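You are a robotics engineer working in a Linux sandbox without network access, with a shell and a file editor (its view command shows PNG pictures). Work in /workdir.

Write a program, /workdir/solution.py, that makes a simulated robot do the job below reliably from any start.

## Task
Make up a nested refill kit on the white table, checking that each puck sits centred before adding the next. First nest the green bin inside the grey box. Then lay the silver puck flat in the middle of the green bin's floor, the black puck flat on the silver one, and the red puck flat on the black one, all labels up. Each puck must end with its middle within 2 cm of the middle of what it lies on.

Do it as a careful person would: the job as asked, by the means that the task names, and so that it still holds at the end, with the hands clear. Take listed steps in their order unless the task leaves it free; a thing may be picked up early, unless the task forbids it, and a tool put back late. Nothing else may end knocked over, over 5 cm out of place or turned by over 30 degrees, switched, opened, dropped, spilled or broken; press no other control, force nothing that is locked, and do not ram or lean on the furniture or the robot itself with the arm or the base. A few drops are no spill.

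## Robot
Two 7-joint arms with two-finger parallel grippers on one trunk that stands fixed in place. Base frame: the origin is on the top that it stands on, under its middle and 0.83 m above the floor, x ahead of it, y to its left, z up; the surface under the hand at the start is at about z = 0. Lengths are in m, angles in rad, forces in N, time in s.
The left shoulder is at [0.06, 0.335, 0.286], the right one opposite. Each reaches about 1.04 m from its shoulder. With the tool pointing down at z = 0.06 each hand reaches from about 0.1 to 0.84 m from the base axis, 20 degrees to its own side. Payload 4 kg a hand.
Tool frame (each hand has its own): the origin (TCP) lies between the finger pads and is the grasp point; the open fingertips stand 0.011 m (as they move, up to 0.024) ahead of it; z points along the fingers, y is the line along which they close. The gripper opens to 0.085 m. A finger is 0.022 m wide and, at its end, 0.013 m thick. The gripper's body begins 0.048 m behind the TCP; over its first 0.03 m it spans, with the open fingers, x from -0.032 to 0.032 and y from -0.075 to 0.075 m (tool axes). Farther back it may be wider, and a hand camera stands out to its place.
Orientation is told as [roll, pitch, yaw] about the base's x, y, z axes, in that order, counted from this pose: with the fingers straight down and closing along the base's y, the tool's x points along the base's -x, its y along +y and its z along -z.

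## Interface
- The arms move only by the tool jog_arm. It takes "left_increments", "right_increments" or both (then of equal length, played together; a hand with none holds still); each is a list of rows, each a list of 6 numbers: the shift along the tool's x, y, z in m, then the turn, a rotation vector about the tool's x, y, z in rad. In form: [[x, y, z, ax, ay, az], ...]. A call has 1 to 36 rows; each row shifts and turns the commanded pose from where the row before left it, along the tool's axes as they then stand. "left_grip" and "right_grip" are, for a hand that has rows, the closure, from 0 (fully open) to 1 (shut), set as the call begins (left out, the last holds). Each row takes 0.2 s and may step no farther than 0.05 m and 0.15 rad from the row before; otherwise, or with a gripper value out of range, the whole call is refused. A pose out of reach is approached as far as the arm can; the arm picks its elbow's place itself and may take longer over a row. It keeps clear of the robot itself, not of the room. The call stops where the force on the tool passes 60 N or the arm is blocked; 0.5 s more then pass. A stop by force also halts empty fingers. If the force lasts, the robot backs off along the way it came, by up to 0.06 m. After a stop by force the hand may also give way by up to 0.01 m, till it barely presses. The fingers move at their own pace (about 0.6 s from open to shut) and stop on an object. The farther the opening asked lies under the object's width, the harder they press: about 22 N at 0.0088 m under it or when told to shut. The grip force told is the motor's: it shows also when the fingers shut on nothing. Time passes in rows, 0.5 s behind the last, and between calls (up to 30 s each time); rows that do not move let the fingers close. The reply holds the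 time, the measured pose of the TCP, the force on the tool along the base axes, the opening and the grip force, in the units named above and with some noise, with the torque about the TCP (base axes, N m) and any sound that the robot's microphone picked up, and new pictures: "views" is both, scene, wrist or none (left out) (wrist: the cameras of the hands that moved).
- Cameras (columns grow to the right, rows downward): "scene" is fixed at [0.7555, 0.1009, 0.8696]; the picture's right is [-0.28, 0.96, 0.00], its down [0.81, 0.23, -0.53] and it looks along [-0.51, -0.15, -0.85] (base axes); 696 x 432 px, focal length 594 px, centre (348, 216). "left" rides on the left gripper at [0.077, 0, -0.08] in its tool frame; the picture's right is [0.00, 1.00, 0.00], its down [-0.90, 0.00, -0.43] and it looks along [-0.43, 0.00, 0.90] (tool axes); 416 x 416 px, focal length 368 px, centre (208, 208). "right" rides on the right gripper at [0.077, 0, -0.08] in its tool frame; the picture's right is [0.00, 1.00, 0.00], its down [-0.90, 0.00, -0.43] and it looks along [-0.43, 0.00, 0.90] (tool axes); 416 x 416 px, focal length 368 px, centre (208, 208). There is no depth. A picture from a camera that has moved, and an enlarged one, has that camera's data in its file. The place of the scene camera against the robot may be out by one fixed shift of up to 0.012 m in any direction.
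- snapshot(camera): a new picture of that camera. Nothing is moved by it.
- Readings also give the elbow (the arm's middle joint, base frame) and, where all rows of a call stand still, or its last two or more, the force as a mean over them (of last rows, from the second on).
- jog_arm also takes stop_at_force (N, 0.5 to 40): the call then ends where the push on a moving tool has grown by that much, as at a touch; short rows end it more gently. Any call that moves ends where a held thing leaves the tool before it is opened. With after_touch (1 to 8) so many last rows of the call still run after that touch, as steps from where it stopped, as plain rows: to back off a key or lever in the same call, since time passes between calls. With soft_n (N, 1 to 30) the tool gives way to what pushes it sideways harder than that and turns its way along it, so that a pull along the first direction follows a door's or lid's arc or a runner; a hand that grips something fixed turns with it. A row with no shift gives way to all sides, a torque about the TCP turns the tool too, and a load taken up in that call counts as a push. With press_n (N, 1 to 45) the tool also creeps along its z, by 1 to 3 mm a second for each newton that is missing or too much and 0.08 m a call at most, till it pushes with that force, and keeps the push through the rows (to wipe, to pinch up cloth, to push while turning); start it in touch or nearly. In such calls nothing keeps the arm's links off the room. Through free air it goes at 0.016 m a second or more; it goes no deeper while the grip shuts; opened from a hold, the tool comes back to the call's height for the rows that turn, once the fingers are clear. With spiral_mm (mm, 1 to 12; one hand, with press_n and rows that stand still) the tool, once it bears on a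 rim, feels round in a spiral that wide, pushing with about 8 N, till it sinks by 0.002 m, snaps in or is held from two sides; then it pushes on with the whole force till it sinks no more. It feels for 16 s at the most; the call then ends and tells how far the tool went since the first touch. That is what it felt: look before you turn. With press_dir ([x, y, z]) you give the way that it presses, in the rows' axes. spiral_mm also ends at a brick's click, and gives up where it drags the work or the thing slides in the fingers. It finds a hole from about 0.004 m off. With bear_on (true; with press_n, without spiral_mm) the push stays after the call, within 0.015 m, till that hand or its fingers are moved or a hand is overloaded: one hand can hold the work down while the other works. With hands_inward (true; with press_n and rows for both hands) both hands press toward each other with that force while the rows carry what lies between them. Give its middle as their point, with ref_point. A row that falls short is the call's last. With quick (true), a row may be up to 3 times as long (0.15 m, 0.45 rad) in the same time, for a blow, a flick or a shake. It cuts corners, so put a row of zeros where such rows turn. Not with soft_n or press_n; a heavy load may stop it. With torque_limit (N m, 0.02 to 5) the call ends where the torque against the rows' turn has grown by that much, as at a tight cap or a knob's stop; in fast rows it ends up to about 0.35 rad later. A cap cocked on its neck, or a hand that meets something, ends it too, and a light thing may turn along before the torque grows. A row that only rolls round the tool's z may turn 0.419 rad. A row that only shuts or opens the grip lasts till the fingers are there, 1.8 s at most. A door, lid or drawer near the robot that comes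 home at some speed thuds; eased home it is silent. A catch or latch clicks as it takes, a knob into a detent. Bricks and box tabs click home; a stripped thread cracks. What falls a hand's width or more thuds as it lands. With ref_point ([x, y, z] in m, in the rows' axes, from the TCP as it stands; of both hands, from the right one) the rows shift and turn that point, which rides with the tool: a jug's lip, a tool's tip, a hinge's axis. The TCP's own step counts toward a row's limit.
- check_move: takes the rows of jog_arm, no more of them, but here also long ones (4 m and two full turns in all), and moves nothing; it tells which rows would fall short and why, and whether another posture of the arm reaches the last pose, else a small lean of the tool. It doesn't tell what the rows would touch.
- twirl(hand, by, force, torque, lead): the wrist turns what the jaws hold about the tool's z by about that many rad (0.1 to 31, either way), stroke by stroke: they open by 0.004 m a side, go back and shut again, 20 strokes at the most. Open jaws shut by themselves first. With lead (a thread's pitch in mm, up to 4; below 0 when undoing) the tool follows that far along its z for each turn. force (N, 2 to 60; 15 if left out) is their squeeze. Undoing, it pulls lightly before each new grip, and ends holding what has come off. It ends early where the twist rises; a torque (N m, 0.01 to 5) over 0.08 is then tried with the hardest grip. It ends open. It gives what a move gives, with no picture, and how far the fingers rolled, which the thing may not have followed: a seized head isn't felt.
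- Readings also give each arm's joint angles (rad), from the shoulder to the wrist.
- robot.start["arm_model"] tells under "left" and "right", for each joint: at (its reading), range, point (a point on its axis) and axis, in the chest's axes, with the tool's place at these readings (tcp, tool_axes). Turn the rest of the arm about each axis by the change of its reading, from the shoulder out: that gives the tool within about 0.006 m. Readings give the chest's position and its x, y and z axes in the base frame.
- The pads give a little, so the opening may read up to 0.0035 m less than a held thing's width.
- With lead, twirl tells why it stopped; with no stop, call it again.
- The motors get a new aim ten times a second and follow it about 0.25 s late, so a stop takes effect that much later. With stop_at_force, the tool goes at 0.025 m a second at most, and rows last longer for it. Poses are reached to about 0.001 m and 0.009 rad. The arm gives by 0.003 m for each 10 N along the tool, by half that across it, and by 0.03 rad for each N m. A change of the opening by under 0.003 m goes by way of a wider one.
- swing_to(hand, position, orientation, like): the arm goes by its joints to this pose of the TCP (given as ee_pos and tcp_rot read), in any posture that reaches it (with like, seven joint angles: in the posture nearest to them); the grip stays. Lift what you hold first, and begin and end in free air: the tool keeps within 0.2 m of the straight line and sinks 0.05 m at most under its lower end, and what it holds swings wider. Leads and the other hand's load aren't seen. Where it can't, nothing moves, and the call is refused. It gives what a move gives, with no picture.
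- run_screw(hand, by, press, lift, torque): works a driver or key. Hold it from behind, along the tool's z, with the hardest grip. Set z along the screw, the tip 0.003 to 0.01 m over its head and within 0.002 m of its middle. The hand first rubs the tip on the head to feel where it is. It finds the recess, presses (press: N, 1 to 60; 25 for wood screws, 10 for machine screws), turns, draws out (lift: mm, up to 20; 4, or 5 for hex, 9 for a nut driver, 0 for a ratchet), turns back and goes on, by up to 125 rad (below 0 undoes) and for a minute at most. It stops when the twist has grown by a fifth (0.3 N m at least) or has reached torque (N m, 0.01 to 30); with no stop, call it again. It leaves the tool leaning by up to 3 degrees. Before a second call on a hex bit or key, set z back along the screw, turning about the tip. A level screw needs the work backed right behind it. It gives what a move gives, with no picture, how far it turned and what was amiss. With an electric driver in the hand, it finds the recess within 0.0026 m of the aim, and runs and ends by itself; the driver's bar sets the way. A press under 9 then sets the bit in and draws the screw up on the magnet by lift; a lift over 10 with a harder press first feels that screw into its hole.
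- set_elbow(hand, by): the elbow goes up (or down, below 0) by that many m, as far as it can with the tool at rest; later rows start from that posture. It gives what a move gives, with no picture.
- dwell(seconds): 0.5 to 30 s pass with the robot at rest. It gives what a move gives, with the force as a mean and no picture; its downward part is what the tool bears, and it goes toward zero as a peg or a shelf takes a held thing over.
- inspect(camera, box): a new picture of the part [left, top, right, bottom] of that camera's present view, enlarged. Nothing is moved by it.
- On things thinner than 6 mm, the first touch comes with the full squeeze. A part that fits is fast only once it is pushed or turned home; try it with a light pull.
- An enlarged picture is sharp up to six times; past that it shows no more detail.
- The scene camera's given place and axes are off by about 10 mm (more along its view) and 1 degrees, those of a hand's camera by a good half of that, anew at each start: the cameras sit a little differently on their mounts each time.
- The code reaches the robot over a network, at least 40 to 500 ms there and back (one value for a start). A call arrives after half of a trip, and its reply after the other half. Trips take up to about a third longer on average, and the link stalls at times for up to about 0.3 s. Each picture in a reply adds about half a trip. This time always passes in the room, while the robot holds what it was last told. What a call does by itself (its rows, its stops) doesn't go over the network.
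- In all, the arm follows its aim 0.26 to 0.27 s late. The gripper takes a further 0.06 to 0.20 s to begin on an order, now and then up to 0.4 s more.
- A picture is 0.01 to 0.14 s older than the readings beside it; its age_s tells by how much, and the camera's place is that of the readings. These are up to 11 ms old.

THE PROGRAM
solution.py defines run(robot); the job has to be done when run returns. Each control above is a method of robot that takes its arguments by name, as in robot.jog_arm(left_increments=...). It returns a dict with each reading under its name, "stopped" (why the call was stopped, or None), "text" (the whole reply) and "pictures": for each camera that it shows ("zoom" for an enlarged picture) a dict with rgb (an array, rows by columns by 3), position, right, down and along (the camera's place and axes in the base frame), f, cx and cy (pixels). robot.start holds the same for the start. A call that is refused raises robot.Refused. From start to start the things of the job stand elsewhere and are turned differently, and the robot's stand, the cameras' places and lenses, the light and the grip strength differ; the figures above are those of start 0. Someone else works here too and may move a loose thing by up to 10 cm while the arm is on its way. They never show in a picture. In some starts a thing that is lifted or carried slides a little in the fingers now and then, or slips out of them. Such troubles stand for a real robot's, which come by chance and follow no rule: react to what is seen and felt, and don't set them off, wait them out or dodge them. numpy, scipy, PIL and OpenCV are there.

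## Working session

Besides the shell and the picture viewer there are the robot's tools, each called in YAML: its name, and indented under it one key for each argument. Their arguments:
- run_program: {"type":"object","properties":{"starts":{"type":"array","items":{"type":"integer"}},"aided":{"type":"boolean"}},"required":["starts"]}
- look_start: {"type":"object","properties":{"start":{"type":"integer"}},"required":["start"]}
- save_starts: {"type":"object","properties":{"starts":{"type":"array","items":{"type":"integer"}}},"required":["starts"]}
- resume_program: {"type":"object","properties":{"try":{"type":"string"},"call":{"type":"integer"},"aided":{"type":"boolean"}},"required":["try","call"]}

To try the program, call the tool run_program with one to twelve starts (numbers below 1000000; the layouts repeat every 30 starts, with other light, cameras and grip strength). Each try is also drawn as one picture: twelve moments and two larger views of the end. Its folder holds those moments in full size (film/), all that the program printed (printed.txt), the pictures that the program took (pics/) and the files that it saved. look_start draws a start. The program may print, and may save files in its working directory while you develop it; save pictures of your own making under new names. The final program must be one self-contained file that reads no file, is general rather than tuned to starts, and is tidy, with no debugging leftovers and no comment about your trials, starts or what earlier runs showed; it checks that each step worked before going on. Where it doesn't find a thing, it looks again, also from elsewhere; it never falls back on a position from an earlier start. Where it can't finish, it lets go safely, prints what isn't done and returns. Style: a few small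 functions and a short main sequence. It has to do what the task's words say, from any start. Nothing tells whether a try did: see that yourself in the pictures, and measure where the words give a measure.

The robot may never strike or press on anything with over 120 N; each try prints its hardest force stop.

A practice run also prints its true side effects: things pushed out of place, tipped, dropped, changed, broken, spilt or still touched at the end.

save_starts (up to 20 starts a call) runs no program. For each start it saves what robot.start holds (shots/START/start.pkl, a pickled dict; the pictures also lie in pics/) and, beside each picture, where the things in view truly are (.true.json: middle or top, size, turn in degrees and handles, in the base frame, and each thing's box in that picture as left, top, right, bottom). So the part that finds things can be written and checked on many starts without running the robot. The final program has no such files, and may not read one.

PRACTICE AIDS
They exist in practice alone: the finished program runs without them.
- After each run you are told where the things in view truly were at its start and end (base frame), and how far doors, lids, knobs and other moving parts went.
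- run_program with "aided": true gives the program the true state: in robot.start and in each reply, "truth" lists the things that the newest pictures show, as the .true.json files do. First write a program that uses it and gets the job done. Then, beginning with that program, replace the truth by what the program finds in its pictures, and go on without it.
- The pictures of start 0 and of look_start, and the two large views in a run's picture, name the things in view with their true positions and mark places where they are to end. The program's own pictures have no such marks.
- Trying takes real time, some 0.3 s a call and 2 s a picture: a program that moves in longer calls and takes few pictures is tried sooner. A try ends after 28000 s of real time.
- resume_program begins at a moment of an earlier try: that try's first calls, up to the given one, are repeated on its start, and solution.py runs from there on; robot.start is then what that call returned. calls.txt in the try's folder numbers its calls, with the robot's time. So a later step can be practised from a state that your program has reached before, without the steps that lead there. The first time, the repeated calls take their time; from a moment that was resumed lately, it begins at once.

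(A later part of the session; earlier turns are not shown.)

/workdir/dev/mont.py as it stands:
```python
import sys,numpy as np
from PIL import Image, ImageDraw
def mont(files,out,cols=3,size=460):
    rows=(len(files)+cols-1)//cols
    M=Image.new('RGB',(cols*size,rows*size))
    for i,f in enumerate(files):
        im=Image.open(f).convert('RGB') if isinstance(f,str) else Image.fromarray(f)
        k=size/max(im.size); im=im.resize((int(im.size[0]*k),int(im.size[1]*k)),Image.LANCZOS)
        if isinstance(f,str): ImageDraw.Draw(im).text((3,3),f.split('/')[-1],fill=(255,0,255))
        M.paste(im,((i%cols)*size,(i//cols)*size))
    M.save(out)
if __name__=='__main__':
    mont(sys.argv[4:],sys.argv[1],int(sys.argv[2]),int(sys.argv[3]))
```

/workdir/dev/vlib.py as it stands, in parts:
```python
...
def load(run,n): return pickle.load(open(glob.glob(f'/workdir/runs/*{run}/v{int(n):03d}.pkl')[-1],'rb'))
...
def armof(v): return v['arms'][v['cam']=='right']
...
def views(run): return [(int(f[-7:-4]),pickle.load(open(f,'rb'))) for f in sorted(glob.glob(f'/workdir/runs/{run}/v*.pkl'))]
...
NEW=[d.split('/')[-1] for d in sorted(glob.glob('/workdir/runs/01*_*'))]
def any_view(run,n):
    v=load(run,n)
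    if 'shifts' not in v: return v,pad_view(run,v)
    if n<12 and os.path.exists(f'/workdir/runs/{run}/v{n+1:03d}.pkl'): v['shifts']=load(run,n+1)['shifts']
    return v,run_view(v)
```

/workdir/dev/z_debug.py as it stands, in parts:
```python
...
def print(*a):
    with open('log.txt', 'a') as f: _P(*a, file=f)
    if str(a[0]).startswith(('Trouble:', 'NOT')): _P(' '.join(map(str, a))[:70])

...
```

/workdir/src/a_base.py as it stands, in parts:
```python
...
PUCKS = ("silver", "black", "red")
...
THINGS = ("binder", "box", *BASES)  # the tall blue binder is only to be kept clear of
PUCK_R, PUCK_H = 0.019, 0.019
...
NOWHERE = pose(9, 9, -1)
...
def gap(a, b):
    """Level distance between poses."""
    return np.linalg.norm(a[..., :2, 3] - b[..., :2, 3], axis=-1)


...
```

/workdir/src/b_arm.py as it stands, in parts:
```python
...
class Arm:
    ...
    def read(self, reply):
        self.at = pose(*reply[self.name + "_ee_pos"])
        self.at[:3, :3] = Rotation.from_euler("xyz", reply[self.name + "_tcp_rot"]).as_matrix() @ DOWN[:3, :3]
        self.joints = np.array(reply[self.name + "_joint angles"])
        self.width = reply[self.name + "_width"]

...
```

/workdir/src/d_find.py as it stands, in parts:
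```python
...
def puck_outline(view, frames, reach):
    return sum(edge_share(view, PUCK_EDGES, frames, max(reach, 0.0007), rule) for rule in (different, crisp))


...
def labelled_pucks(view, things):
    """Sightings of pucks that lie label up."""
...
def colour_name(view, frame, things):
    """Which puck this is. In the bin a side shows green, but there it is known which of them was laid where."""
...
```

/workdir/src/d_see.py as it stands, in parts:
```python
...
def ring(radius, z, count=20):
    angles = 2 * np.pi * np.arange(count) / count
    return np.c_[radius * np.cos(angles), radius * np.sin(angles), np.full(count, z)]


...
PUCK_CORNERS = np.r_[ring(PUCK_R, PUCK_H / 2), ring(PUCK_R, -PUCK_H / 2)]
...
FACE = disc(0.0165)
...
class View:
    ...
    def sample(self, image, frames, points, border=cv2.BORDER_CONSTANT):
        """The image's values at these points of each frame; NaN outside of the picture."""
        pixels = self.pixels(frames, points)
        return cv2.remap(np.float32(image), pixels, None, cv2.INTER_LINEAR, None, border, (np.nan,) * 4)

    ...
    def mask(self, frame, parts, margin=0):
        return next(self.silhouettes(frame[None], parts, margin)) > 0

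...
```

run_program:
  starts: [156,157,158,159,160,161,162,163,164,165,166,167]
  aided: true

```text
start 156: the program ran to its end; ended at 215 s after 83 calls; force stops 0; side effects: none; picture: runs/019_start156/film.png
truly, at the start (base frame, m): parts bin middle [0.237, 0.277, 0.036], turned 116.0 degrees; spare box top [0.284, 0.009, 0.004], turned -4.0 degrees; puck middle [0.446, -0.106, 0.01], turned -146.0 degrees; first green parts bin top [0.238, 0.277, 0.003], turned 116.0 degrees; puck middle [0.119, -0.066, 0.01], turned 3.0 degrees; puck middle [0.41, -0.202, 0.01], turned -122.0 degrees; ring binder middle [0.55, 0.45, 0.159], turned -90.0 degrees; cross screwdriver middle [0.51, -0.258, 0.015], turned -84.0 degrees; parts box middle [0.284, 0.009, 0.03], turned -4.0 degrees; clipboard middle [0.61, 0.092, 0.009], turned 0.0 degrees
truly, at the end (base frame, m): parts bin middle [0.282, 0.014, 0.04], turned 86.0 degrees; spare box top [0.284, 0.009, 0.004], turned -4.0 degrees; puck middle [0.283, 0.005, 0.017], turned -111.0 degrees; first green parts bin top [0.282, 0.013, 0.007], turned 86.0 degrees; puck middle [0.285, 0.002, 0.036], turned -44.0 degrees; puck middle [0.285, 0.002, 0.054], turned -97.0 degrees

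start 157: the program ran to its end; ended at 287 s after 104 calls; force stops 0; side effects: none; picture: runs/019_start157/film.png
truly, at the start (base frame, m): parts bin middle [0.248, 0.129, 0.036], turned 114.0 degrees; spare box top [0.332, -0.074, 0.004], turned -92.0 degrees; puck middle [0.331, -0.267, 0.01], turned 18.0 degrees; first green parts bin top [0.248, 0.128, 0.003], turned 114.0 degrees; puck middle [0.105, -0.044, 0.01], turned -34.0 degrees; puck middle [0.271, -0.292, 0.01], turned -98.0 degrees; clipboard middle [0.56, 0.077, 0.009], turned 0.0 degrees; cross screwdriver middle [0.46, -0.273, 0.015], turned -84.0 degrees; parts box middle [0.332, -0.074, 0.03], turned -92.0 degrees; hex key set middle [0.5, -0.45, 0.014], turned -100.0 degrees; ring binder middle [0.5, 0.45, 0.159], turned -90.0 degrees
truly, at the end (base frame, m): parts bin middle [0.335, -0.071, 0.04], turned -1.0 degrees; spare box top [0.332, -0.074, 0.004], turned -92.0 degrees; puck middle [0.325, -0.077, 0.017], turned 89.0 degrees; first green parts bin top [0.334, -0.071, 0.007], turned -1.0 degrees; puck middle [0.324, -0.075, 0.036], turned 61.0 degrees; puck middle [0.324, -0.075, 0.054], turned 5.0 degrees; ring binder middle [0.5, 0.45, 0.159], turned -90.0 degrees
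truly, parts that move: spray bottle trigger turns from 0 (shut) to 20 (open) degrees: -0 at the start, -0 to -0 on the way, -0 at the end
Trouble: the red is not in the fingers

start 158: the program ran to its end; ended at 301 s after 109 calls; force stops 0; side effects: none; picture: runs/019_start158/film.png
truly, at the start (base frame, m): parts bin middle [0.187, 0.314, 0.036], turned -93.0 degrees; spare box top [0.218, 0.019, 0.004], turned -23.0 degrees; puck middle [0.209, -0.239, 0.01], turned 91.0 degrees; puck middle [0.093, -0.173, 0.01], turned 127.0 degrees; puck middle [0.188, -0.308, 0.01], turned -6.0 degrees; hex key set middle [0.55, -0.4, 0.014], turned -100.0 degrees; cross screwdriver middle [0.362, -0.15, 0.015], turned -84.0 degrees; spray bottle trigger middle [0.47, -0.583, 0.225], turned to -0.0 degrees (shut 0.0, open 20.0); parts box middle [0.218, 0.019, 0.03], turned -23.0 degrees; clipboard middle [0.462, 0.2, 0.009], turned 0.0 degrees; spray bottle middle [0.47, -0.62, 0.135], turned -90.0 degrees
truly, at the end (base frame, m): parts bin middle [0.215, 0.014, 0.04], turned -113.0 degrees; spare box top [0.218, 0.019, 0.004], turned -23.0 degrees; puck middle [0.219, 0.023, 0.017], turned 75.0 degrees; first green parts bin top [0.215, 0.015, 0.007], turned -113.0 degrees; puck middle [0.218, 0.023, 0.036], turned 121.0 degrees; puck middle [0.218, 0.023, 0.054], turned -12.0 degrees; spray bottle trigger middle [0.47, -0.583, 0.225], turned to -0.0 degrees (shut 0.0, open 20.0)
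truly, parts that move: spray bottle trigger turns from 0 (shut) to 20 (open) degrees: -0 at the start, -0 to -0 on the way, -0 at the end
Trouble: the silver is not in the fingers

start 159: the program ran to its end; ended at 281 s after 102 calls; force stops 0; side effects: none; picture: runs/019_start159/film.png
truly, at the start (base frame, m): parts bin middle [0.258, 0.294, 0.036], turned 9.0 degrees; spare box top [0.343, 0.113, 0.004], turned -78.0 degrees; puck middle [0.428, -0.155, 0.01], turned -161.0 degrees; puck middle [0.13, -0.026, 0.01], turned 129.0 degrees; puck middle [0.201, -0.337, 0.01], turned 103.0 degrees; ring binder middle [0.55, 0.4, 0.159], turned -90.0 degrees; cross screwdriver middle [0.51, -0.152, 0.015], turned -84.0 degrees; parts box middle [0.343, 0.113, 0.03], turned -78.0 degrees; clipboard middle [0.61, 0.198, 0.009], turned 0.0 degrees
truly, at the end (base frame, m): parts bin middle [0.347, 0.114, 0.04], turned 12.0 degrees; spare box top [0.343, 0.113, 0.004], turned -78.0 degrees; puck middle [0.339, 0.111, 0.017], turned -151.0 degrees; first green parts bin top [0.347, 0.114, 0.007], turned 12.0 degrees; puck middle [0.339, 0.111, 0.036], turned 32.0 degrees; puck middle [0.339, 0.11, 0.054], turned -138.0 degrees

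start 160: the program ran to its end; ended at 206 s after 82 calls; force stops 0; side effects: none; picture: runs/019_start160/film.png
truly, at the start (base frame, m): parts bin middle [0.104, 0.176, 0.036], turned -18.0 degrees; spare box top [0.383, -0.014, 0.004], turned -9.0 degrees; puck middle [0.591, -0.119, 0.01], turned 38.0 degrees; puck middle [0.142, 0.017, 0.01], turned 111.0 degrees; puck middle [0.374, -0.404, 0.01], turned -121.0 degrees; ring binder middle [0.55, 0.4, 0.159], turned -90.0 degrees; parts box middle [0.383, -0.014, 0.03], turned -9.0 degrees; clipboard middle [0.61, 0.136, 0.009], turned 0.0 degrees; cross screwdriver middle [0.51, -0.214, 0.015], turned -84.0 degrees
truly, at the end (base frame, m): parts bin middle [0.374, -0.012, 0.04], turned -100.0 degrees; spare box top [0.383, -0.014, 0.004], turned -9.0 degrees; puck middle [0.376, -0.003, 0.017], turned 81.0 degrees; first green parts bin top [0.375, -0.012, 0.007], turned -100.0 degrees; puck middle [0.377, -0.003, 0.036], turned 71.0 degrees; puck middle [0.376, -0.002, 0.054], turned -126.0 degrees
truly, parts that move: spray bottle trigger turns from 0 (shut) to 20 (open) degrees: -0 at the start, -0 to -0 on the way, -0 at the end

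start 161: the program ran to its end; ended at 474 s after 176 calls; force stops 0; side effects: none; picture: runs/019_start161/film.png
truly, at the start (base frame, m): parts bin middle [0.282, 0.713, 0.036], turned 3.0 degrees; spare box top [0.229, 0.521, 0.004], turned -72.0 degrees; puck middle [0.49, 0.319, 0.01], turned 70.0 degrees; first green parts bin top [0.281, 0.713, 0.003], turned 3.0 degrees; puck middle [0.027, 0.445, 0.01], turned -125.0 degrees; puck middle [0.043, 0.224, 0.01], turned 153.0 degrees; hex key set middle [0.55, 0.0, 0.014], turned -100.0 degrees; cross screwdriver middle [0.412, 0.25, 0.015], turned -84.0 degrees; spray bottle middle [0.47, -0.22, 0.135], turned -90.0 degrees; parts box middle [0.229, 0.521, 0.03], turned -72.0 degrees
truly, at the end (base frame, m): parts bin middle [0.231, 0.526, 0.04], turned 19.0 degrees; spare box top [0.229, 0.521, 0.004], turned -72.0 degrees; puck middle [0.222, 0.525, 0.017], turned -167.0 degrees; first green parts bin top [0.23, 0.525, 0.007], turned 19.0 degrees; puck middle [0.223, 0.521, 0.036], turned -119.0 degrees; puck middle [0.221, 0.522, 0.054], turned -22.0 degrees; parts box middle [0.229, 0.521, 0.03], turned -72.0 degrees; spray bottle middle [0.47, -0.22, 0.135], turned -90.0 degrees; sponge middle [0.28, -0.23, 0.016]
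truly, parts that move: spray bottle trigger turns from 0 (shut) to 20 (open) degrees: -0 at the start, -0 to -0 on the way, -0 at the end
Trouble: stopped in row 7 (left hand): the held thing left the tool; t
Trouble: stopped in row 7 (left hand): the held thing left the tool; t
Trouble: the red is not where it was
Trouble: the red is not where it was
Trouble: the red is not where it was
Trouble: the red is not where it was

start 162: the program ran to its end; ended at 265 s after 88 calls; force stops 0; side effects: none; picture: runs/019_start162/film.png
truly, at the start (base frame, m): parts bin middle [0.217, 0.437, 0.036], turned -115.0 degrees; spare box top [0.266, 0.032, 0.004], turned -8.0 degrees; puck middle [0.348, -0.202, 0.01], turned 119.0 degrees; first green parts bin top [0.217, 0.438, 0.003], turned -115.0 degrees; puck middle [0.104, -0.065, 0.01], turned -42.0 degrees; puck middle [0.215, -0.394, 0.01], turned 115.0 degrees; ring binder middle [0.5, 0.4, 0.159], turned -90.0 degrees; clipboard middle [0.56, 0.142, 0.009], turned 0.0 degrees; parts box middle [0.266, 0.032, 0.03], turned -8.0 degrees; cross screwdriver middle [0.46, -0.208, 0.015], turned -84.0 degrees
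truly, at the end (base frame, m): parts bin middle [0.266, 0.03, 0.04], turned -99.0 degrees; spare box top [0.266, 0.032, 0.004], turned -9.0 degrees; puck middle [0.269, 0.04, 0.017], turned 142.0 degrees; first green parts bin top [0.266, 0.031, 0.007], turned -99.0 degrees; puck middle [0.269, 0.044, 0.036], turned -44.0 degrees; ring binder middle [0.5, 0.4, 0.159], turned -90.0 degrees
truly, parts that move: spray bottle trigger turns from 0 (shut) to 20 (open) degrees: -0 at the start, -0 to -0 on the way, -0 at the end

start 163: the program ran to its end; ended at 248 s after 87 calls; force stops 0; side effects: none; picture: runs/019_start163/film.png
truly, at the start (base frame, m): parts bin middle [0.218, 0.331, 0.036], turned 30.0 degrees; spare box top [0.327, -0.001, 0.004], turned -158.0 degrees; puck middle [0.294, -0.18, 0.01], turned 118.0 degrees; puck middle [0.109, -0.089, 0.01], turned 96.0 degrees; puck middle [0.209, -0.202, 0.01], turned -157.0 degrees; cross screwdriver middle [0.51, -0.208, 0.015], turned -84.0 degrees; ring binder middle [0.55, 0.5, 0.159], turned -90.0 degrees; clipboard middle [0.61, 0.142, 0.009], turned 0.0 degrees; parts box middle [0.327, -0.001, 0.03], turned -158.0 degrees; hex key set middle [0.55, -0.4, 0.014], turned -100.0 degrees
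truly, at the end (base frame, m): parts bin middle [0.329, -0.004, 0.04], turned -70.0 degrees; puck middle [0.327, 0.005, 0.017], turned 97.0 degrees; puck middle [0.328, 0.007, 0.036], turned 146.0 degrees; puck middle [0.328, 0.008, 0.054], turned -119.0 degrees; spray bottle trigger middle [0.47, -0.583, 0.225], turned to -0.0 degrees (shut 0.0, open 20.0)
truly, parts that move: spray bottle trigger turns from 0 (shut) to 20 (open) degrees: -0 at the start, -0 to -0 on the way, -0 at the end

start 164: the program ran to its end; ended at 263 s after 87 calls; force stops 0; side effects: none; picture: runs/019_start164/film.png
truly, at the start (base frame, m): parts bin middle [0.244, 0.406, 0.036], turned -164.0 degrees; spare box top [0.376, 0.19, 0.004], turned 50.0 degrees; puck middle [0.421, 0.01, 0.01], turned -58.0 degrees; puck middle [0.088, 0.074, 0.01], turned 55.0 degrees; puck middle [0.301, -0.121, 0.01], turned 11.0 degrees; ring binder middle [0.55, 0.5, 0.159], turned -90.0 degrees; parts box middle [0.376, 0.19, 0.03], turned 50.0 degrees; cross screwdriver middle [0.51, -0.098, 0.015], turned -84.0 degrees; clipboard middle [0.61, 0.252, 0.009], turned 0.0 degrees
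truly, at the end (base frame, m): parts bin middle [0.378, 0.194, 0.04], turned 140.0 degrees; spare box top [0.379, 0.193, 0.004], turned 50.0 degrees; puck middle [0.385, 0.187, 0.017], turned 44.0 degrees; first green parts bin top [0.378, 0.193, 0.007], turned 140.0 degrees; puck middle [0.382, 0.186, 0.036], turned -59.0 degrees; puck middle [0.382, 0.186, 0.054], turned -30.0 degrees; spray bottle trigger middle [0.47, -0.583, 0.225], turned to -0.0 degrees (shut 0.0, open 20.0)
truly, parts that move: spray bottle trigger turns from 0 (shut) to 20 (open) degrees: -0 at the start, -0 to -0 on the way, -0 at the end

start 165: the program ran to its end; ended at 244 s after 90 calls; force stops 0; side effects: none; picture: runs/019_start165/film.png
truly, at the start (base frame, m): parts bin middle [0.328, 0.325, 0.036], turned -26.0 degrees; spare box top [0.167, 0.098, 0.004], turned 177.0 degrees; puck middle [0.408, -0.089, 0.01], turned 136.0 degrees; puck middle [0.261, -0.129, 0.01], turned 47.0 degrees; puck middle [0.291, -0.363, 0.01], turned -123.0 degrees; cross screwdriver middle [0.56, -0.15, 0.015], turned -84.0 degrees; ring binder middle [0.55, 0.5, 0.159], turned -90.0 degrees; clipboard middle [0.66, 0.2, 0.009], turned 0.0 degrees; parts box middle [0.167, 0.098, 0.03], turned 177.0 degrees
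truly, at the end (base frame, m): parts bin middle [0.165, 0.096, 0.04], turned -92.0 degrees; spare box top [0.167, 0.098, 0.004], turned 177.0 degrees; first green parts bin top [0.165, 0.097, 0.007], turned -92.0 degrees; puck middle [0.17, 0.101, 0.036], turned 136.0 degrees; puck middle [0.166, 0.103, 0.054], turned -107.0 degrees; spray bottle trigger middle [0.47, -0.583, 0.225], turned to -0.0 degrees (shut 0.0, open 20.0)
truly, parts that move: spray bottle trigger turns from 0 (shut) to 20 (open) degrees: -0 at the start, -0 to -0 on the way, -0 at the end

start 166: the program ran to its end; ended at 254 s after 90 calls; force stops 0; side effects: none; picture: runs/019_start166/film.png
truly, at the start (base frame, m): parts bin middle [0.313, 0.241, 0.036], turned -30.0 degrees; puck middle [0.417, -0.094, 0.01], turned 129.0 degrees; puck middle [0.139, -0.001, 0.01], turned 178.0 degrees; puck middle [0.176, -0.28, 0.01], turned -82.0 degrees; ring binder middle [0.55, 0.4, 0.159], turned -90.0 degrees; cross screwdriver middle [0.51, -0.172, 0.015], turned -84.0 degrees; clipboard middle [0.61, 0.178, 0.009], turned 0.0 degrees; parts box middle [0.141, 0.146, 0.03], turned 0.0 degrees
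truly, at the end (base frame, m): parts bin middle [0.137, 0.143, 0.04], turned -89.0 degrees; spare box top [0.141, 0.146, 0.004], turned 0.0 degrees; puck middle [0.136, 0.152, 0.017], turned -177.0 degrees; first green parts bin top [0.137, 0.144, 0.007], turned -89.0 degrees; puck middle [0.134, 0.152, 0.036], turned -105.0 degrees; puck middle [0.135, 0.15, 0.054], turned 128.0 degrees

start 167: the program ran to its end; ended at 283 s after 117 calls; force stops 0; side effects: none; picture: runs/019_start167/film.png
truly, at the start (base frame, m): parts bin middle [0.249, 0.352, 0.036], turned -76.0 degrees; spare box top [0.249, -0.103, 0.004], turned 166.0 degrees; puck middle [0.382, -0.011, 0.01], turned -16.0 degrees; puck middle [0.109, -0.038, 0.01], turned 179.0 degrees; puck middle [0.246, -0.367, 0.01], turned 118.0 degrees; cross screwdriver middle [0.46, -0.084, 0.015], turned -84.0 degrees; clipboard middle [0.56, 0.266, 0.009], turned 0.0 degrees; ring binder middle [0.5, 0.5, 0.159], turned -90.0 degrees; parts box middle [0.249, -0.103, 0.03], turned 166.0 degrees; hex key set middle [0.5, -0.4, 0.014], turned -100.0 degrees; spray bottle trigger middle [0.42, -0.583, 0.225], turned to -0.0 degrees (shut 0.0, open 20.0)
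truly, at the end (base frame, m): parts bin middle [0.247, -0.099, 0.04], turned 76.0 degrees; spare box top [0.249, -0.103, 0.004], turned 166.0 degrees; puck middle [0.246, -0.109, 0.017], turned -36.0 degrees; first green parts bin top [0.247, -0.1, 0.007], turned 76.0 degrees; puck middle [0.245, -0.11, 0.036], turned 137.0 degrees; puck middle [0.242, -0.11, 0.054], turned 67.0 degrees; spray bottle trigger middle [0.42, -0.583, 0.225], turned to -0.0 degrees (shut 0.0, open 20.0); ring binder middle [0.5, 0.5, 0.159], turned -90.0 degrees
truly, parts that move: spray bottle trigger turns from 0 (shut) to 20 (open) degrees: -0 at the start, -0 to -0 on the way, -0 at the end
Trouble: the silver is not in the fingers
Trouble: stopped in row 7 (right hand): the held thing left the tool;
```

```bash
cd /workdir && for n in 157 158 159 162 165 167; do echo == $n; grep -E "BAD|GHOST|Trouble|sits|NOT" runs/019_start$n/log.txt | cut -c1-170; done; echo; echo == 161; grep -vE "^  v[0-4] " runs/019_start161/log.txt | cut -c1-150 | tail -60
```

```text
== 157
  v2 z0.51 binder m6.2 at [0.49  0.459 0.   ] up1 GHOST
Trouble: the red is not in the fingers
The bin sits on the box, 9 mm off its middle.
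The silver sits on the bin, 10 mm off its middle.
The black sits on the silver, 1 mm off its middle.
The red sits on the black, 4 mm off its middle.
== 158
  v2 z0.51 binder m3.2 at [0.554 0.502 0.   ] up1 GHOST
Trouble: the silver is not in the fingers
The bin sits on the box, 7 mm off its middle.
The silver sits on the bin, 8 mm off its middle.
The black sits on the silver, 1 mm off its middle.
The red sits on the black, 1 mm off its middle.
== 159
  v2 z0.51 binder m12.3 at [0.547 0.405 0.   ] up1 GHOST
The bin sits on the box, 4 mm off its middle.
The silver sits on the bin, 7 mm off its middle.
The black sits on the silver, 2 mm off its middle.
The red sits on the black, 0 mm off its middle.
== 162
The bin sits on the box, 4 mm off its middle.
The silver sits on the bin, 12 mm off its middle.
The black sits on the silver, 3 mm off its middle.
The red sits on the black, 2 mm off its middle.
== 165
  v0 z0.52 box m1.1 at [0.129 0.066 0.   ] up1 err [-38. -32.   0.] tilt None BAD
  v4 z0.51 binder m3.2 at [0.546 0.503 0.   ] up1 GHOST
The bin sits on the box, 2 mm off its middle.
The silver sits on the bin, 8 mm off its middle.
The black sits on the silver, 2 mm off its middle.
The red sits on the black, 3 mm off its middle.
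== 167
  v2 z0.52 binder m4.3 at [0.494 0.503 0.   ] up1 GHOST
Trouble: the silver is not in the fingers
Trouble: stopped in row 7 (right hand): the held thing left the tool; the commanded pose is now the measured one
The bin sits on the box, 4 mm off its middle.
The silver sits on the bin, 9 mm off its middle.
The black sits on the silver, 1 mm off its middle.
The red sits on the black, 1 mm off its middle.

== 161
  v17 z0.21 silver m1.9 at [0.486 0.317 0.01 ] up1 err [1. 0. 0.] tilt 0
  v18 z0.16 silver m1.9 at [0.486 0.317 0.01 ] up1 err [ 1. -0.  0.] tilt 0
Trouble: stopped in row 7 (left hand): the held thing left the tool; the commanded pose is now the measured one
  v19 z0.32 silver m1.2 at [0.469 0.358 0.01 ] up1 err [1. 1. 0.] tilt 0
plan silver left cost 5.5 w 0.066 pitch -8 to [0.222 0.523 0.034] t=184.1 call 64
  v20 z0.21 silver m2.1 at [0.469 0.357 0.01 ] up1 err [1. 0. 0.] tilt 0
  v21 z0.16 silver m1.6 at [0.469 0.357 0.01 ] up1 err [ 1. -0.  0.] tilt 0
  v22 z0.21 bin m3.0 at [0.23  0.524 0.004] up1 err [0. 1. 0.] tilt 0
  v23 z0.17 bin m2.1 at [0.229 0.524 0.004] up1 err [-1.  1.  0.] tilt 0
release silver [ 1.  0. -0.] 0.0381
  v24 z0.21 silver m2.4 at [0.221 0.523 0.017] up1 err [-1.  1.  0.] tilt 0
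plan black left cost 6.9 w 0.066 pitch -32 to [0.218 0.532 0.055] t=218.7 call 81
  v25 z0.18 black m2.4 at [0.026 0.447 0.01 ] up1 err [-1.  2.  0.] tilt 0
  v26 z0.12 black m2.6 at [0.026 0.446 0.01 ] up1 err [-1.  1.  0.] tilt 0
  v27 z0.18 bin m3.2 at [0.23  0.524 0.004] up1 err [-1.  1.  0.] tilt 0
  v27 z0.18 silver m2.2 at [0.222 0.523 0.017] up1 err [-0.  1.  0.] tilt 0
  v28 z0.15 bin m3.3 at [0.23  0.523 0.004] up1 err [-1.  0.  0.] tilt 0
release black [-1. -0.  1.] 0.0377
  v29 z0.18 black m2.7 at [0.221 0.522 0.036] up1 err [-1.  1.  0.] tilt 0
plan red left cost 4.7 w 0.066 pitch -8 to [0.221 0.524 0.072] t=257.4 call 98
  v30 z0.21 red m0.0
Trouble: the red is not where it was
  v31 z0.32 red m1.1 at [ 0.551 -0.005  0.01 ] up1 err [ 508. -229.    0.] tilt 0 BAD
plan red left cost 1.7 w 0.066 pitch -8 to [0.221 0.524 0.072] t=274.6 call 104
  v32 z0.21 red m0.0
Trouble: the red is not where it was
  v33 z0.32 red m1.1 at [ 0.549 -0.005  0.01 ] up1 err [ 506. -229.    0.] tilt 0 BAD
plan red left cost 1.7 w 0.066 pitch 8 to [0.221 0.524 0.072] t=286.4 call 110
  v34 z0.23 red m0.0
Trouble: the red is not where it was
  v35 z0.32 red m1.1 at [ 0.541 -0.005  0.01 ] up1 err [ 498. -229.    0.] tilt 0 BAD
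plan red left cost 2.0 w 0.066 pitch 16 to [0.22  0.526 0.073] t=299.6 call 117
  v36 z0.24 red m0.0
Trouble: the red is not where it was
  v37 z0.32 red m0.0
  v38 z0.29 red m0.0
  v39 z0.51 red m1.5 at [ 0.556 -0.002  0.01 ] up1 err [ 513. -226.    0.] tilt 0 BAD
  v40 z0.33 red m0.0
  v41 z0.51 red m0.0
  v42 z0.50 red m1.8 at [ 0.548 -0.021  0.01 ] up1 err [ 505. -245.    0.] tilt 0 BAD
  v43 z0.32 red m0.0
  v44 z0.50 red m1.6 at [ 0.552 -0.014  0.01 ] up1 err [ 509. -238.    0.] tilt 0 BAD
  v45 z0.32 red m0.0
  v46 z0.51 red m0.0
  v47 z0.51 red m0.0
  v48 z0.50 red m2.1 at [0.04  0.224 0.01 ] up1 err [-3. -0.  0.] tilt 0
  v49 z0.32 red m2.7 at [0.043 0.223 0.01 ] up1 err [ 0. -1.  0.] tilt 0
plan red left cost 3.5 w 0.066 pitch -32 to [0.218 0.531 0.074] t=413.8 call 155
  v50 z0.18 red m2.4 at [0.044 0.223 0.01 ] up1 err [ 1. -1.  0.] tilt 0
  v51 z0.13 red m2.6 at [0.043 0.223 0.01 ] up1 err [ 0. -1.  0.] tilt 0
  v52 z0.18 bin m3.2 at [0.23  0.526 0.004] up1 err [-1. -0.  0.] tilt 0
  v52 z0.18 black m2.7 at [0.222 0.522 0.036] up1 err [-0.  1.  0.] tilt 0
  v53 z0.17 bin m3.2 at [0.23  0.526 0.004] up1 err [-1.  0.  0.] tilt 0
release red [ 0. -1. -1.] 0.0379
  v54 z0.18 red m2.8 at [0.22  0.523 0.055] up1 err [-1.  1.  0.] tilt 0
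The bin sits on the box, 2 mm off its middle.
The silver sits on the bin, 9 mm off its middle.
The black sits on the silver, 1 mm off its middle.
The red sits on the black, 2 mm off its middle.
T 473.8
```

```bash
cd /workdir && grep -E "^  v[0-4] " runs/019_start161/log.txt | cut -c1-150; for n in 157 158 167; do echo == $n; grep -B4 -A4 "not in the fingers" runs/019_start$n/log.txt | cut -c1-150; done; cat dev/vlib.py | head -50; cat dev/show.py | head -30
```

```text
  v2 z0.50 silver m1.4 at [0.487 0.314 0.01 ] up1 err [-3. -5.  0.] tilt 0
  v2 z0.50 red m1.0 at [ 0.551 -0.011  0.01 ] up1 err [ 508. -235.    0.] tilt 0 BAD
  v3 z0.50 box m2.2 at [0.232 0.516 0.   ] up1 err [ 3. -5.  0.] tilt None
  v3 z0.50 bin m1.7 at [0.283 0.711 0.   ] up1 err [ 1. -2.  0.] tilt 0
  v3 z0.50 silver m2.0 at [0.488 0.315 0.01 ] up1 err [-2. -4.  0.] tilt 0
  v4 z0.50 box m3.2 at [0.23  0.521 0.   ] up1 err [ 1. -0.  0.] tilt None
  v4 z0.50 bin m4.3 at [0.283 0.712 0.   ] up1 err [ 1. -1.  0.] tilt 0
  v4 z0.50 black m2.0 at [0.027 0.444 0.01 ] up1 err [-0. -1.  0.] tilt 0
== 157
  v22 z0.25 black m2.8 at [ 0.325 -0.076  0.036] up1 err [ 1. -1.  0.] tilt 0
plan red left cost 1.9 w 0.066 pitch 16 to [ 0.324 -0.072  0.073] t=203.9 call 70
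  v23 z0.25 red m2.8 at [ 0.271 -0.294  0.01 ] up1 err [-0. -2.  0.] tilt 0
  v24 z0.20 red m2.8 at [ 0.271 -0.293  0.01 ] up1 err [-0. -1.  0.] tilt 0
Trouble: the red is not in the fingers
  v25 z0.34 red m1.9 at [ 0.301 -0.362  0.01 ] up1 err [ 0. -0.  0.] tilt 0
plan red right cost 1.8 w 0.066 pitch -8 to [ 0.325 -0.074  0.072] t=238.9 call 85
  v26 z0.22 red m2.7 at [ 0.303 -0.362  0.01 ] up1 err [2. 0. 0.] tilt 0
  v27 z0.17 red m2.7 at [ 0.303 -0.362  0.01 ] up1 err [2. 0. 0.] tilt 0
== 158
  v11 z0.33 bin m3.8 at [0.216 0.02  0.004] up1 err [-0.  3.  0.] tilt 0
plan silver left cost 5.8 w 0.066 pitch 16 to [0.224 0.028 0.035] t=130.4 call 35
  v12 z0.25 silver m1.6 at [ 0.209 -0.239  0.01 ] up1 err [-0. -0.  0.] tilt 0
  v13 z0.19 silver m2.0 at [ 0.208 -0.24   0.01 ] up1 err [-1. -1.  0.] tilt 0
Trouble: the silver is not in the fingers
  v14 z0.33 silver m1.3 at [ 0.152 -0.165  0.01 ] up1 err [-0. -3.  0.] tilt 0
plan silver left cost 5.4 w 0.066 pitch 0 to [0.219 0.028 0.033] t=172.6 call 52
  v15 z0.23 silver m2.3 at [ 0.152 -0.162  0.01 ] up1 err [-0. -0.  0.] tilt 0
  v16 z0.17 silver m2.2 at [ 0.152 -0.162  0.01 ] up1 err [-0. -0.  0.] tilt 0
== 167
  v11 z0.33 bin m4.2 at [ 0.246 -0.101  0.004] up1 err [ 0. -0.  0.] tilt 0
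plan silver left cost 5.3 w 0.066 pitch 0 to [ 0.244 -0.11   0.033] t=121.4 call 37
  v12 z0.23 silver m1.8 at [ 0.38  -0.013  0.01 ] up1 err [-2. -2.  0.] tilt 0
  v13 z0.18 silver m1.9 at [ 0.38  -0.012  0.01 ] up1 err [-2. -1.  0.] tilt 0
Trouble: the silver is not in the fingers
  v14 z0.33 silver m1.5 at [0.384 0.06  0.01 ] up1 err [-3. -3.  0.] tilt 0
plan silver left cost 5.1 w 0.066 pitch 0 to [ 0.244 -0.11   0.033] t=146.0 call 50
  v15 z0.24 silver m1.5 at [0.385 0.062 0.01 ] up1 err [-2. -1.  0.] tilt 0
  v16 z0.18 silver m1.8 at [0.385 0.061 0.01 ] up1 err [-2. -2.  0.] tilt 0
import sys,pickle,glob,time,json,os
sys.path.insert(0,'/workdir/dev')
from mont import mont
exec(compile(''.join(open('/workdir/src/'+f).read() for f in ('a_base.py','b_arm.py','c_clear.py','d_see.py','d_find.py')),'sol','exec'))
np.set_printoptions(linewidth=200,precision=4,suppress=True)
def load(run,n): return pickle.load(open(glob.glob(f'/workdir/runs/*{run}/v{int(n):03d}.pkl')[-1],'rb'))
def draw(im,view,shape,frame,col):
    rays=shape.points-(np.linalg.inv(frame)@view.frame[:,3])[:3]; fr=np.einsum('ki,kfi->fk',rays,shape.faces)<0
    k=im.shape[0]/view.rgb.shape[0]
    for s in np.flatnonzero(fr[0]!=fr[1]):
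        h=shape.tangents[s]*shape.lengths[s]*0.35
        a,b=(view.pixels(frame,[shape.points[s]-h,shape.points[s]+h])+0.5)*k-0.5
        if np.abs([a,b]).max()<5000: cv2.line(im,tuple(np.int32(a*16)),tuple(np.int32(b*16)),col,1,cv2.LINE_AA,4)
def draw(im,view,parts,frame,col):
    k=im.shape[0]/view.rgb.shape[0]; m=np.zeros(im.shape[:2],np.uint8)
    for p in parts: cv2.fillConvexPoly(m,cv2.convexHull(np.int32(16*((view.pixels(frame,p)+0.5)*k-0.5))),1,shift=4)
    im[(m>0)&(cv2.erode(m,np.ones((3,3)))==0)]=col
CAL=pickle.load(open('/workdir/dev/cal.pkl','rb'))
def true_view(run,v):
    view=View(v['pic']); k=[k for k in CAL if k[0].endswith(run) and k[1]==v['cam']]
    if k:
        x=CAL[k[0]]; D=pose(*x[:3]); D[:3,:3]=Rotation.from_rotvec(x[3:]).as_matrix(); view.frame=view.frame@D
    return view
def armof(v): return v['arms'][v['cam']=='right']
PADS=pickle.load(open('/workdir/dev/pads.pkl','rb')) if os.path.exists('/workdir/dev/pads.pkl') else {}
def pad_view(run,v):
    view=View(v['pic'])
    if v['cam']!='scene':
        T,_,w=armof(v); s=[x for k,x in PADS.items() if k[0].endswith(run) and k[1]==v['cam']][0]
        if s is not None: view.frame[:3,3]+=T[:3,:3]@s
        view.hidden=view.mask(T,finger_parts(w))
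        if v['held']:
            view.hidden|=view.mask(T@np.linalg.inv(v['grasp']),[1.15*PUCK_CORNERS] if v['held'] in PUCKS else BIN_PARTS)
    return view
RUNS=[d.split('/')[-1] for d in sorted(glob.glob('/workdir/runs/00[89]_*'))]
def views(run): return [(int(f[-7:-4]),pickle.load(open(f,'rb'))) for f in sorted(glob.glob(f'/workdir/runs/{run}/v*.pkl'))]
def run_view(v):
    view=View(v['pic'])
    if v['cam']!='scene':
        T,_,w=armof(v); view.frame[:3,3]+=T[:3,:3]@v['shifts'].get(v['cam'],np.zeros(3)); view.hidden=view.mask(T,finger_parts(w))
        if v['held']: view.hidden|=view.mask(T@np.linalg.inv(v['grasp']),[1.15*PUCK_CORNERS] if v['held'] in PUCKS else BIN_PARTS)
    return view
NEW=[d.split('/')[-1] for d in sorted(glob.glob('/workdir/runs/01*_*'))]
def any_view(run,n):
    v=load(run,n)
    if 'shifts' not in v: return v,pad_view(run,v)
    if n<12 and os.path.exists(f'/workdir/runs/{run}/v{n+1:03d}.pkl'): v['shifts']=load(run,n+1)['shifts']
    return v,run_view(v)
import sys,pickle; sys.path.insert(0,'/workdir/dev')
from mont import *
d=sys.argv[1]; ims=[]
for a in sys.argv[4:]:
    dd,n=(a.split(':') if ':' in a else (d,a))
    import glob
    v=pickle.load(open(glob.glob(f'/workdir/runs/*{dd}/v{int(n):03d}.pkl')[-1],'rb')); im=Image.fromarray(v['pic']['rgb']); ImageDraw.Draw(im).text((3,3),f"{dd}:{n} {v['cam']}",fill=(255,0,255)); ims.append(np.array(im))
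mont(ims,'/workdir/dev/m.png',int(sys.argv[2]),int(sys.argv[3]))
```

```bash
cd /workdir && python3 dev/show.py 019_start161 4 416 2 30 31 33 35 37 42 48
```

```text
(no output)
```

View /workdir/dev/m.png

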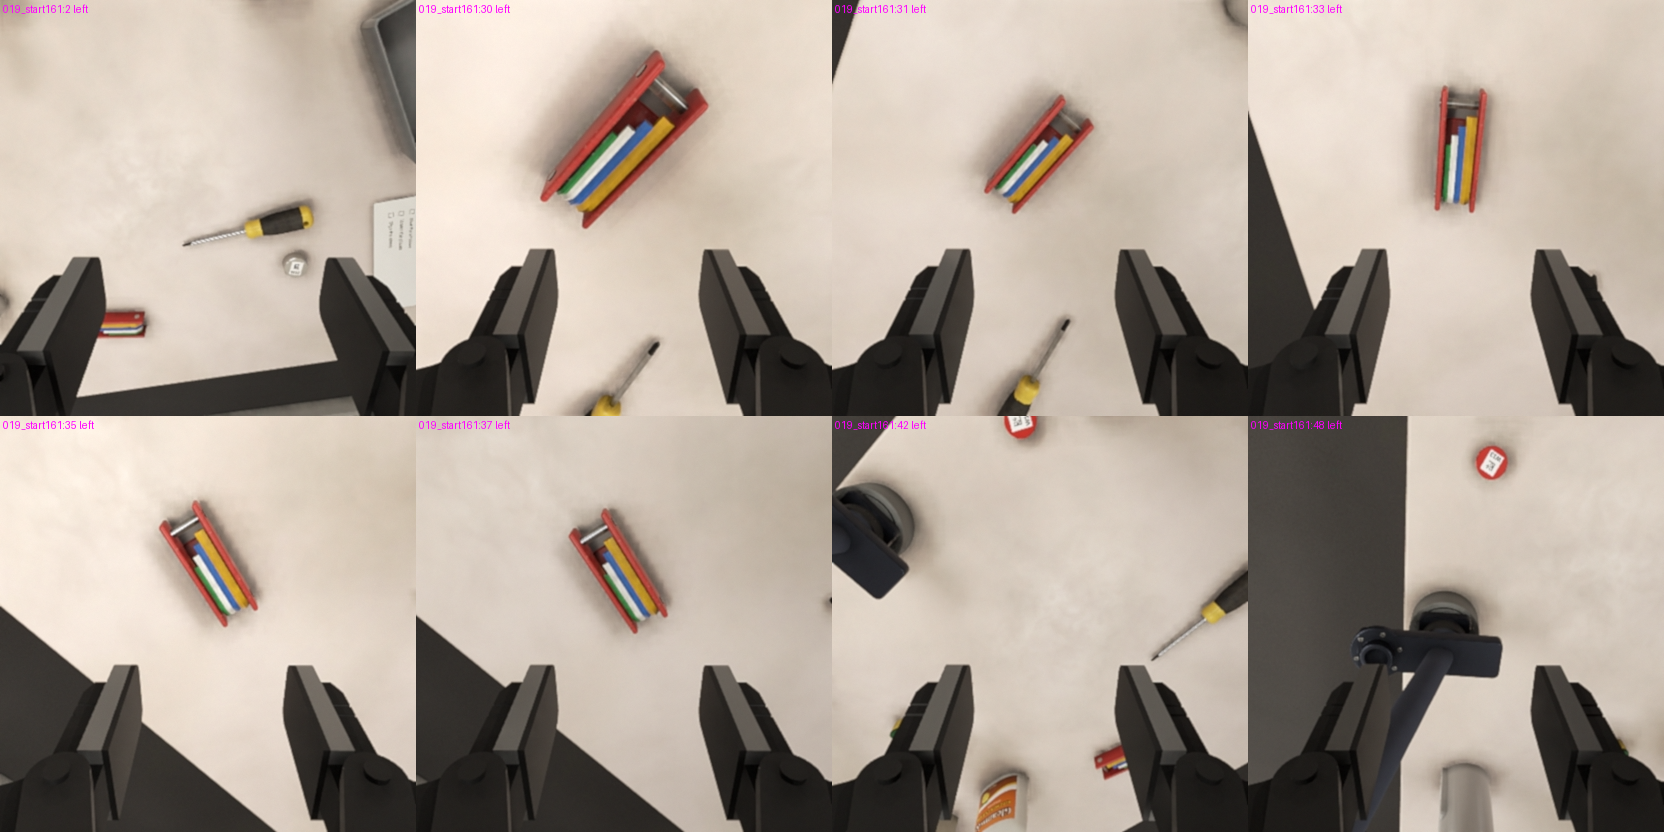

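```bash
cd /workdir && cat > dev/t40.py <<'EOF'
exec(open('/workdir/dev/vlib.py').read())
from multiprocessing import Pool
def job(run):
    L=[]
    for n,v in views(run):
        if v['cam']=='scene' or v['held'] or armof(v)[0][2,3]<0.1 or not v['truth']: continue
        if 'shifts' not in v: continue
        if n>5 and armof(v)[0][2,3]<0.22 and n%3: continue
        v,view=any_view(run,n)
        th=dict.fromkeys(THINGS,NOWHERE); th.update({k:f for k,f in v['known'].items() if k in('bin','box')})
        P=[p['centre'] for p in v['truth'] if p['name']=='puck']+[v['known'][k][:3,3] for k in PUCKS if k in v['known'] and 0]
        kept=[]
        for f,m in sorted(labelled_pucks(view,th),key=lambda s:-s.merit):
            if m<0.3 or any(gap(f,g)<0.02 for g in kept): continue
            kept.append(f)
            d=min([np.linalg.norm(f[:2,3]-p[:2]) for p in P],default=9)
            face=view.sample(view.rgb,f[None],FACE,cv2.BORDER_REPLICATE)[0]; rg=view.sample(view.rgb,f[None],ring(0.016,PUCK_H/2),cv2.BORDER_REPLICATE)[0]
            near=min(v['truth'],key=lambda x:np.linalg.norm(np.array(x.get('centre',x.get('top')))[:2]-f[:2,3]))['name']
            L.append(dict(run=run,n=n,z=view.frame[2,3],f=f,m=m,d=d,name=colour_name(view,f,th),face=face,ring=rg,near=near,inbin=gap(f,th['bin'])<0.055,out=puck_outline(view,f[None],0.002)[0],hid=view.hidden[view.mask(f,[PUCK_CORNERS])].mean()))
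    return L
if __name__=='__main__':
    runs=[r for r in NEW if r[:3] in('012','013','014','015','019')]
    with Pool(2) as p: R=sum(p.map(job,runs,1),[])
    pickle.dump(R,open('/workdir/dev/t40.pkl','wb')); print(len(runs),len(R))
EOF
export OMP_NUM_THREADS=1 OPENBLAS_NUM_THREADS=1; time timeout 570 python3 dev/t40.py 2>&1 | tail -3
```

```text
60 2661
real	3m56.602s
user	7m39.720s
sys	0m2.884s
```

```bash
cd /workdir && cat > dev/t41.py <<'EOF'
exec(open('/workdir/dev/vlib.py').read())
R=pickle.load(open('/workdir/dev/t40.pkl','rb'))
for r in R:
    a=r['face']; r['yel']=np.mean((a[:,1]>1.4*a[:,2]+15)&(a[:,0]>a[:,1])); r['blu']=np.mean(a[:,2]>1.25*a[:,0]+15)
    g=r['ring']; r['red']=np.mean(g[:,0]>1.25*g[:,1:].max(1)+8); r['true']=r['d']<0.015
    r['gb']=np.mean(np.abs(np.log(a[:,1]+25)-np.log(a[:,2]+25))>0.25)
T=[r for r in R if r['true'] and r['m']>0.5]; G=[r for r in R if r['d']>0.03]
print(len(T),len(G),Counter((r['near'],r['name']) for r in G).most_common(14))
print('ghost m>0.8',Counter((r['near'],r['name']) for r in G if r['m']>0.8))
for k in('yel','blu','gb'):
    print(k,'true table',np.percentile([r[k] for r in T if not r['inbin']],[50,99,99.8,100]),'true bin',np.percentile([r[k] for r in T if r['inbin']],[50,99,99.8,100]),'hex',np.percentile([r[k] for r in G if 'hex' in r['near']],[0,5,25,50]))
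print('red share true',np.percentile([r['red'] for r in T if r['name']=='red'],[0,1,5,50]),'hex',np.percentile([r['red'] for r in G if 'hex' in r['near'] and r['name']=='red'],[50,90,100]))
print('outline true',np.percentile([r['out'] for r in T],[0,1,5,50]),'ghost',np.percentile([r['out'] for r in G],[50,90,99,100]))
for r in sorted(G,key=lambda r:-r['m'])[:25]: print(r['run'][2:],r['n'],'z%.2f m%.2f'%(r['z'],r['m']),r['name'],r['near'],np.round(r['f'][:3,3],2),'yel%.2f blu%.2f gb%.2f out%.2f hid%.2f'%(r['yel'],r['blu'],r['gb'],r['out'],r['hid']))
EOF
python3 dev/t41.py
```

```text
768 1806 [(('puck', 'silver'), 622), (('spare box', 'silver'), 274), (('parts bin', 'silver'), 185), (('ring binder', 'silver'), 141), (('spray bottle trigger', 'silver'), 114), (('cross screwdriver', 'silver'), 95), (('first green parts bin', 'silver'), 68), (('spray bottle trigger', 'red'), 48), (('puck', 'red'), 44), (('sponge', 'silver'), 39), (('puck', 'black'), 34), (('parts bin', 'black'), 30), (('spare box', 'black'), 29), (('clipboard', 'silver'), 15)]
ghost m>0.8 Counter({('puck', 'silver'): 72, ('spare box', 'silver'): 6, ('puck', 'red'): 5, ('spray bottle trigger', 'red'): 4, ('spray bottle', 'red'): 3, ('parts bin', 'silver'): 3, ('cross screwdriver', 'silver'): 3, ('ring binder', 'silver'): 2, ('spray bottle trigger', 'silver'): 2, ('cross screwdriver', 'black'): 1, ('puck', 'black'): 1, ('first green parts bin', 'silver'): 1, ('spare box', 'black'): 1, ('spare box', 'red'): 1})
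yel true table [0. 0. 0. 0.] true bin [0. 0. 0. 0.] hex [0.     0.     0.0949 0.1679]
blu true table [0. 0. 0. 0.] true bin [0.     0.0369 0.0424 0.0438] hex [0.     0.     0.0073 0.0657]
gb true table [0. 0. 0. 0.] true bin [0.     0.5253 0.6131 0.635 ] hex [0.     0.0146 0.1314 0.2555]
red share true [0.4  0.65 0.75 1.  ] hex [0.2  0.24 0.25]
outline true [-0.2954  0.0047  0.2501  1.026 ] ghost [0.1628 0.4635 0.7937 1.1647]
5_start132 21 z0.51 m1.74 black spare box [0.25 0.02 0.05] yel0.00 blu0.00 gb0.00 out1.09 hid0.00
4_start154 0 z0.50 m1.11 silver puck [ 0.47 -0.13  0.01] yel0.52 blu0.00 gb0.56 out0.29 hid0.00
9_start161 42 z0.50 m1.10 red spray bottle trigger [ 0.55 -0.02  0.01] yel0.16 blu0.01 gb0.32 out0.54 hid0.55
5_start139 0 z0.51 m1.04 silver puck [ 0.51 -0.11  0.01] yel0.50 blu0.00 gb0.56 out0.21 hid0.00
2_start120 29 z0.52 m1.02 silver puck [ 0.46 -0.15  0.01] yel0.58 blu0.00 gb0.61 out0.33 hid0.00
9_start161 2 z0.50 m1.02 red spray bottle [ 0.55 -0.01  0.01] yel0.17 blu0.01 gb0.28 out0.69 hid0.48
3_start132 2 z0.51 m1.02 silver puck [ 0.43 -0.11  0.01] yel0.49 blu0.00 gb0.58 out0.55 hid0.33
3_start137 0 z0.51 m1.01 silver puck [ 0.46 -0.07  0.01] yel0.56 blu0.00 gb0.61 out0.16 hid0.00
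4_start151 5 z0.51 m1.01 silver puck [ 0.44 -0.15  0.01] yel0.56 blu0.00 gb0.63 out0.44 hid0.00
2_start128 2 z0.51 m1.00 silver spare box [ 0.34 -0.05  0.01] yel0.48 blu0.00 gb0.50 out0.41 hid0.00
5_start122 17 z0.32 m1.00 silver parts bin [ 0.22 -0.08  0.05] yel0.00 blu0.00 gb0.20 out0.71 hid0.13
5_start139 18 z0.51 m0.99 silver puck [ 0.51 -0.11  0.01] yel0.50 blu0.00 gb0.59 out0.18 hid0.00
4_start151 21 z0.50 m0.99 silver puck [ 0.44 -0.15  0.01] yel0.55 blu0.00 gb0.60 out0.45 hid0.00
9_start167 0 z0.51 m0.98 silver puck [ 0.46 -0.08  0.01] yel0.60 blu0.00 gb0.64 out0.18 hid0.00
5_start136 0 z0.51 m0.98 silver puck [ 0.51 -0.16  0.01] yel0.53 blu0.00 gb0.58 out0.23 hid0.00
5_start123 0 z0.50 m0.97 silver puck [ 0.52 -0.07  0.01] yel0.57 blu0.00 gb0.63 out0.24 hid0.00
4_start152 0 z0.51 m0.97 silver ring binder [0.58 0.26 0.01] yel0.00 blu0.00 gb0.00 out0.31 hid0.87
5_start130 0 z0.50 m0.97 silver puck [ 0.51 -0.21  0.01] yel0.59 blu0.00 gb0.67 out0.39 hid0.00
3_start142 21 z0.22 m0.97 black puck [ 0.26 -0.02  0.05] yel0.00 blu0.20 gb0.50 out0.11 hid0.00
5_start128 2 z0.51 m0.96 silver spare box [ 0.34 -0.05  0.01] yel0.49 blu0.00 gb0.56 out0.26 hid0.00
4_start148 25 z0.51 m0.96 silver puck [0.51 0.04 0.01] yel0.58 blu0.00 gb0.63 out0.10 hid0.00
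4_start151 22 z0.52 m0.96 silver puck [ 0.45 -0.24  0.01] yel0.52 blu0.00 gb0.55 out0.26 hid0.00
3_start132 1 z0.51 m0.96 silver puck [ 0.46 -0.2   0.01] yel0.54 blu0.00 gb0.61 out0.17 hid0.00
9_start164 0 z0.51 m0.95 silver puck [ 0.51 -0.09  0.01] yel0.64 blu0.00 gb0.69 out0.46 hid0.00
4_start151 0 z0.52 m0.95 silver puck [ 0.45 -0.24  0.01] yel0.50 blu0.00 gb0.54 out0.27 hid0.00
```

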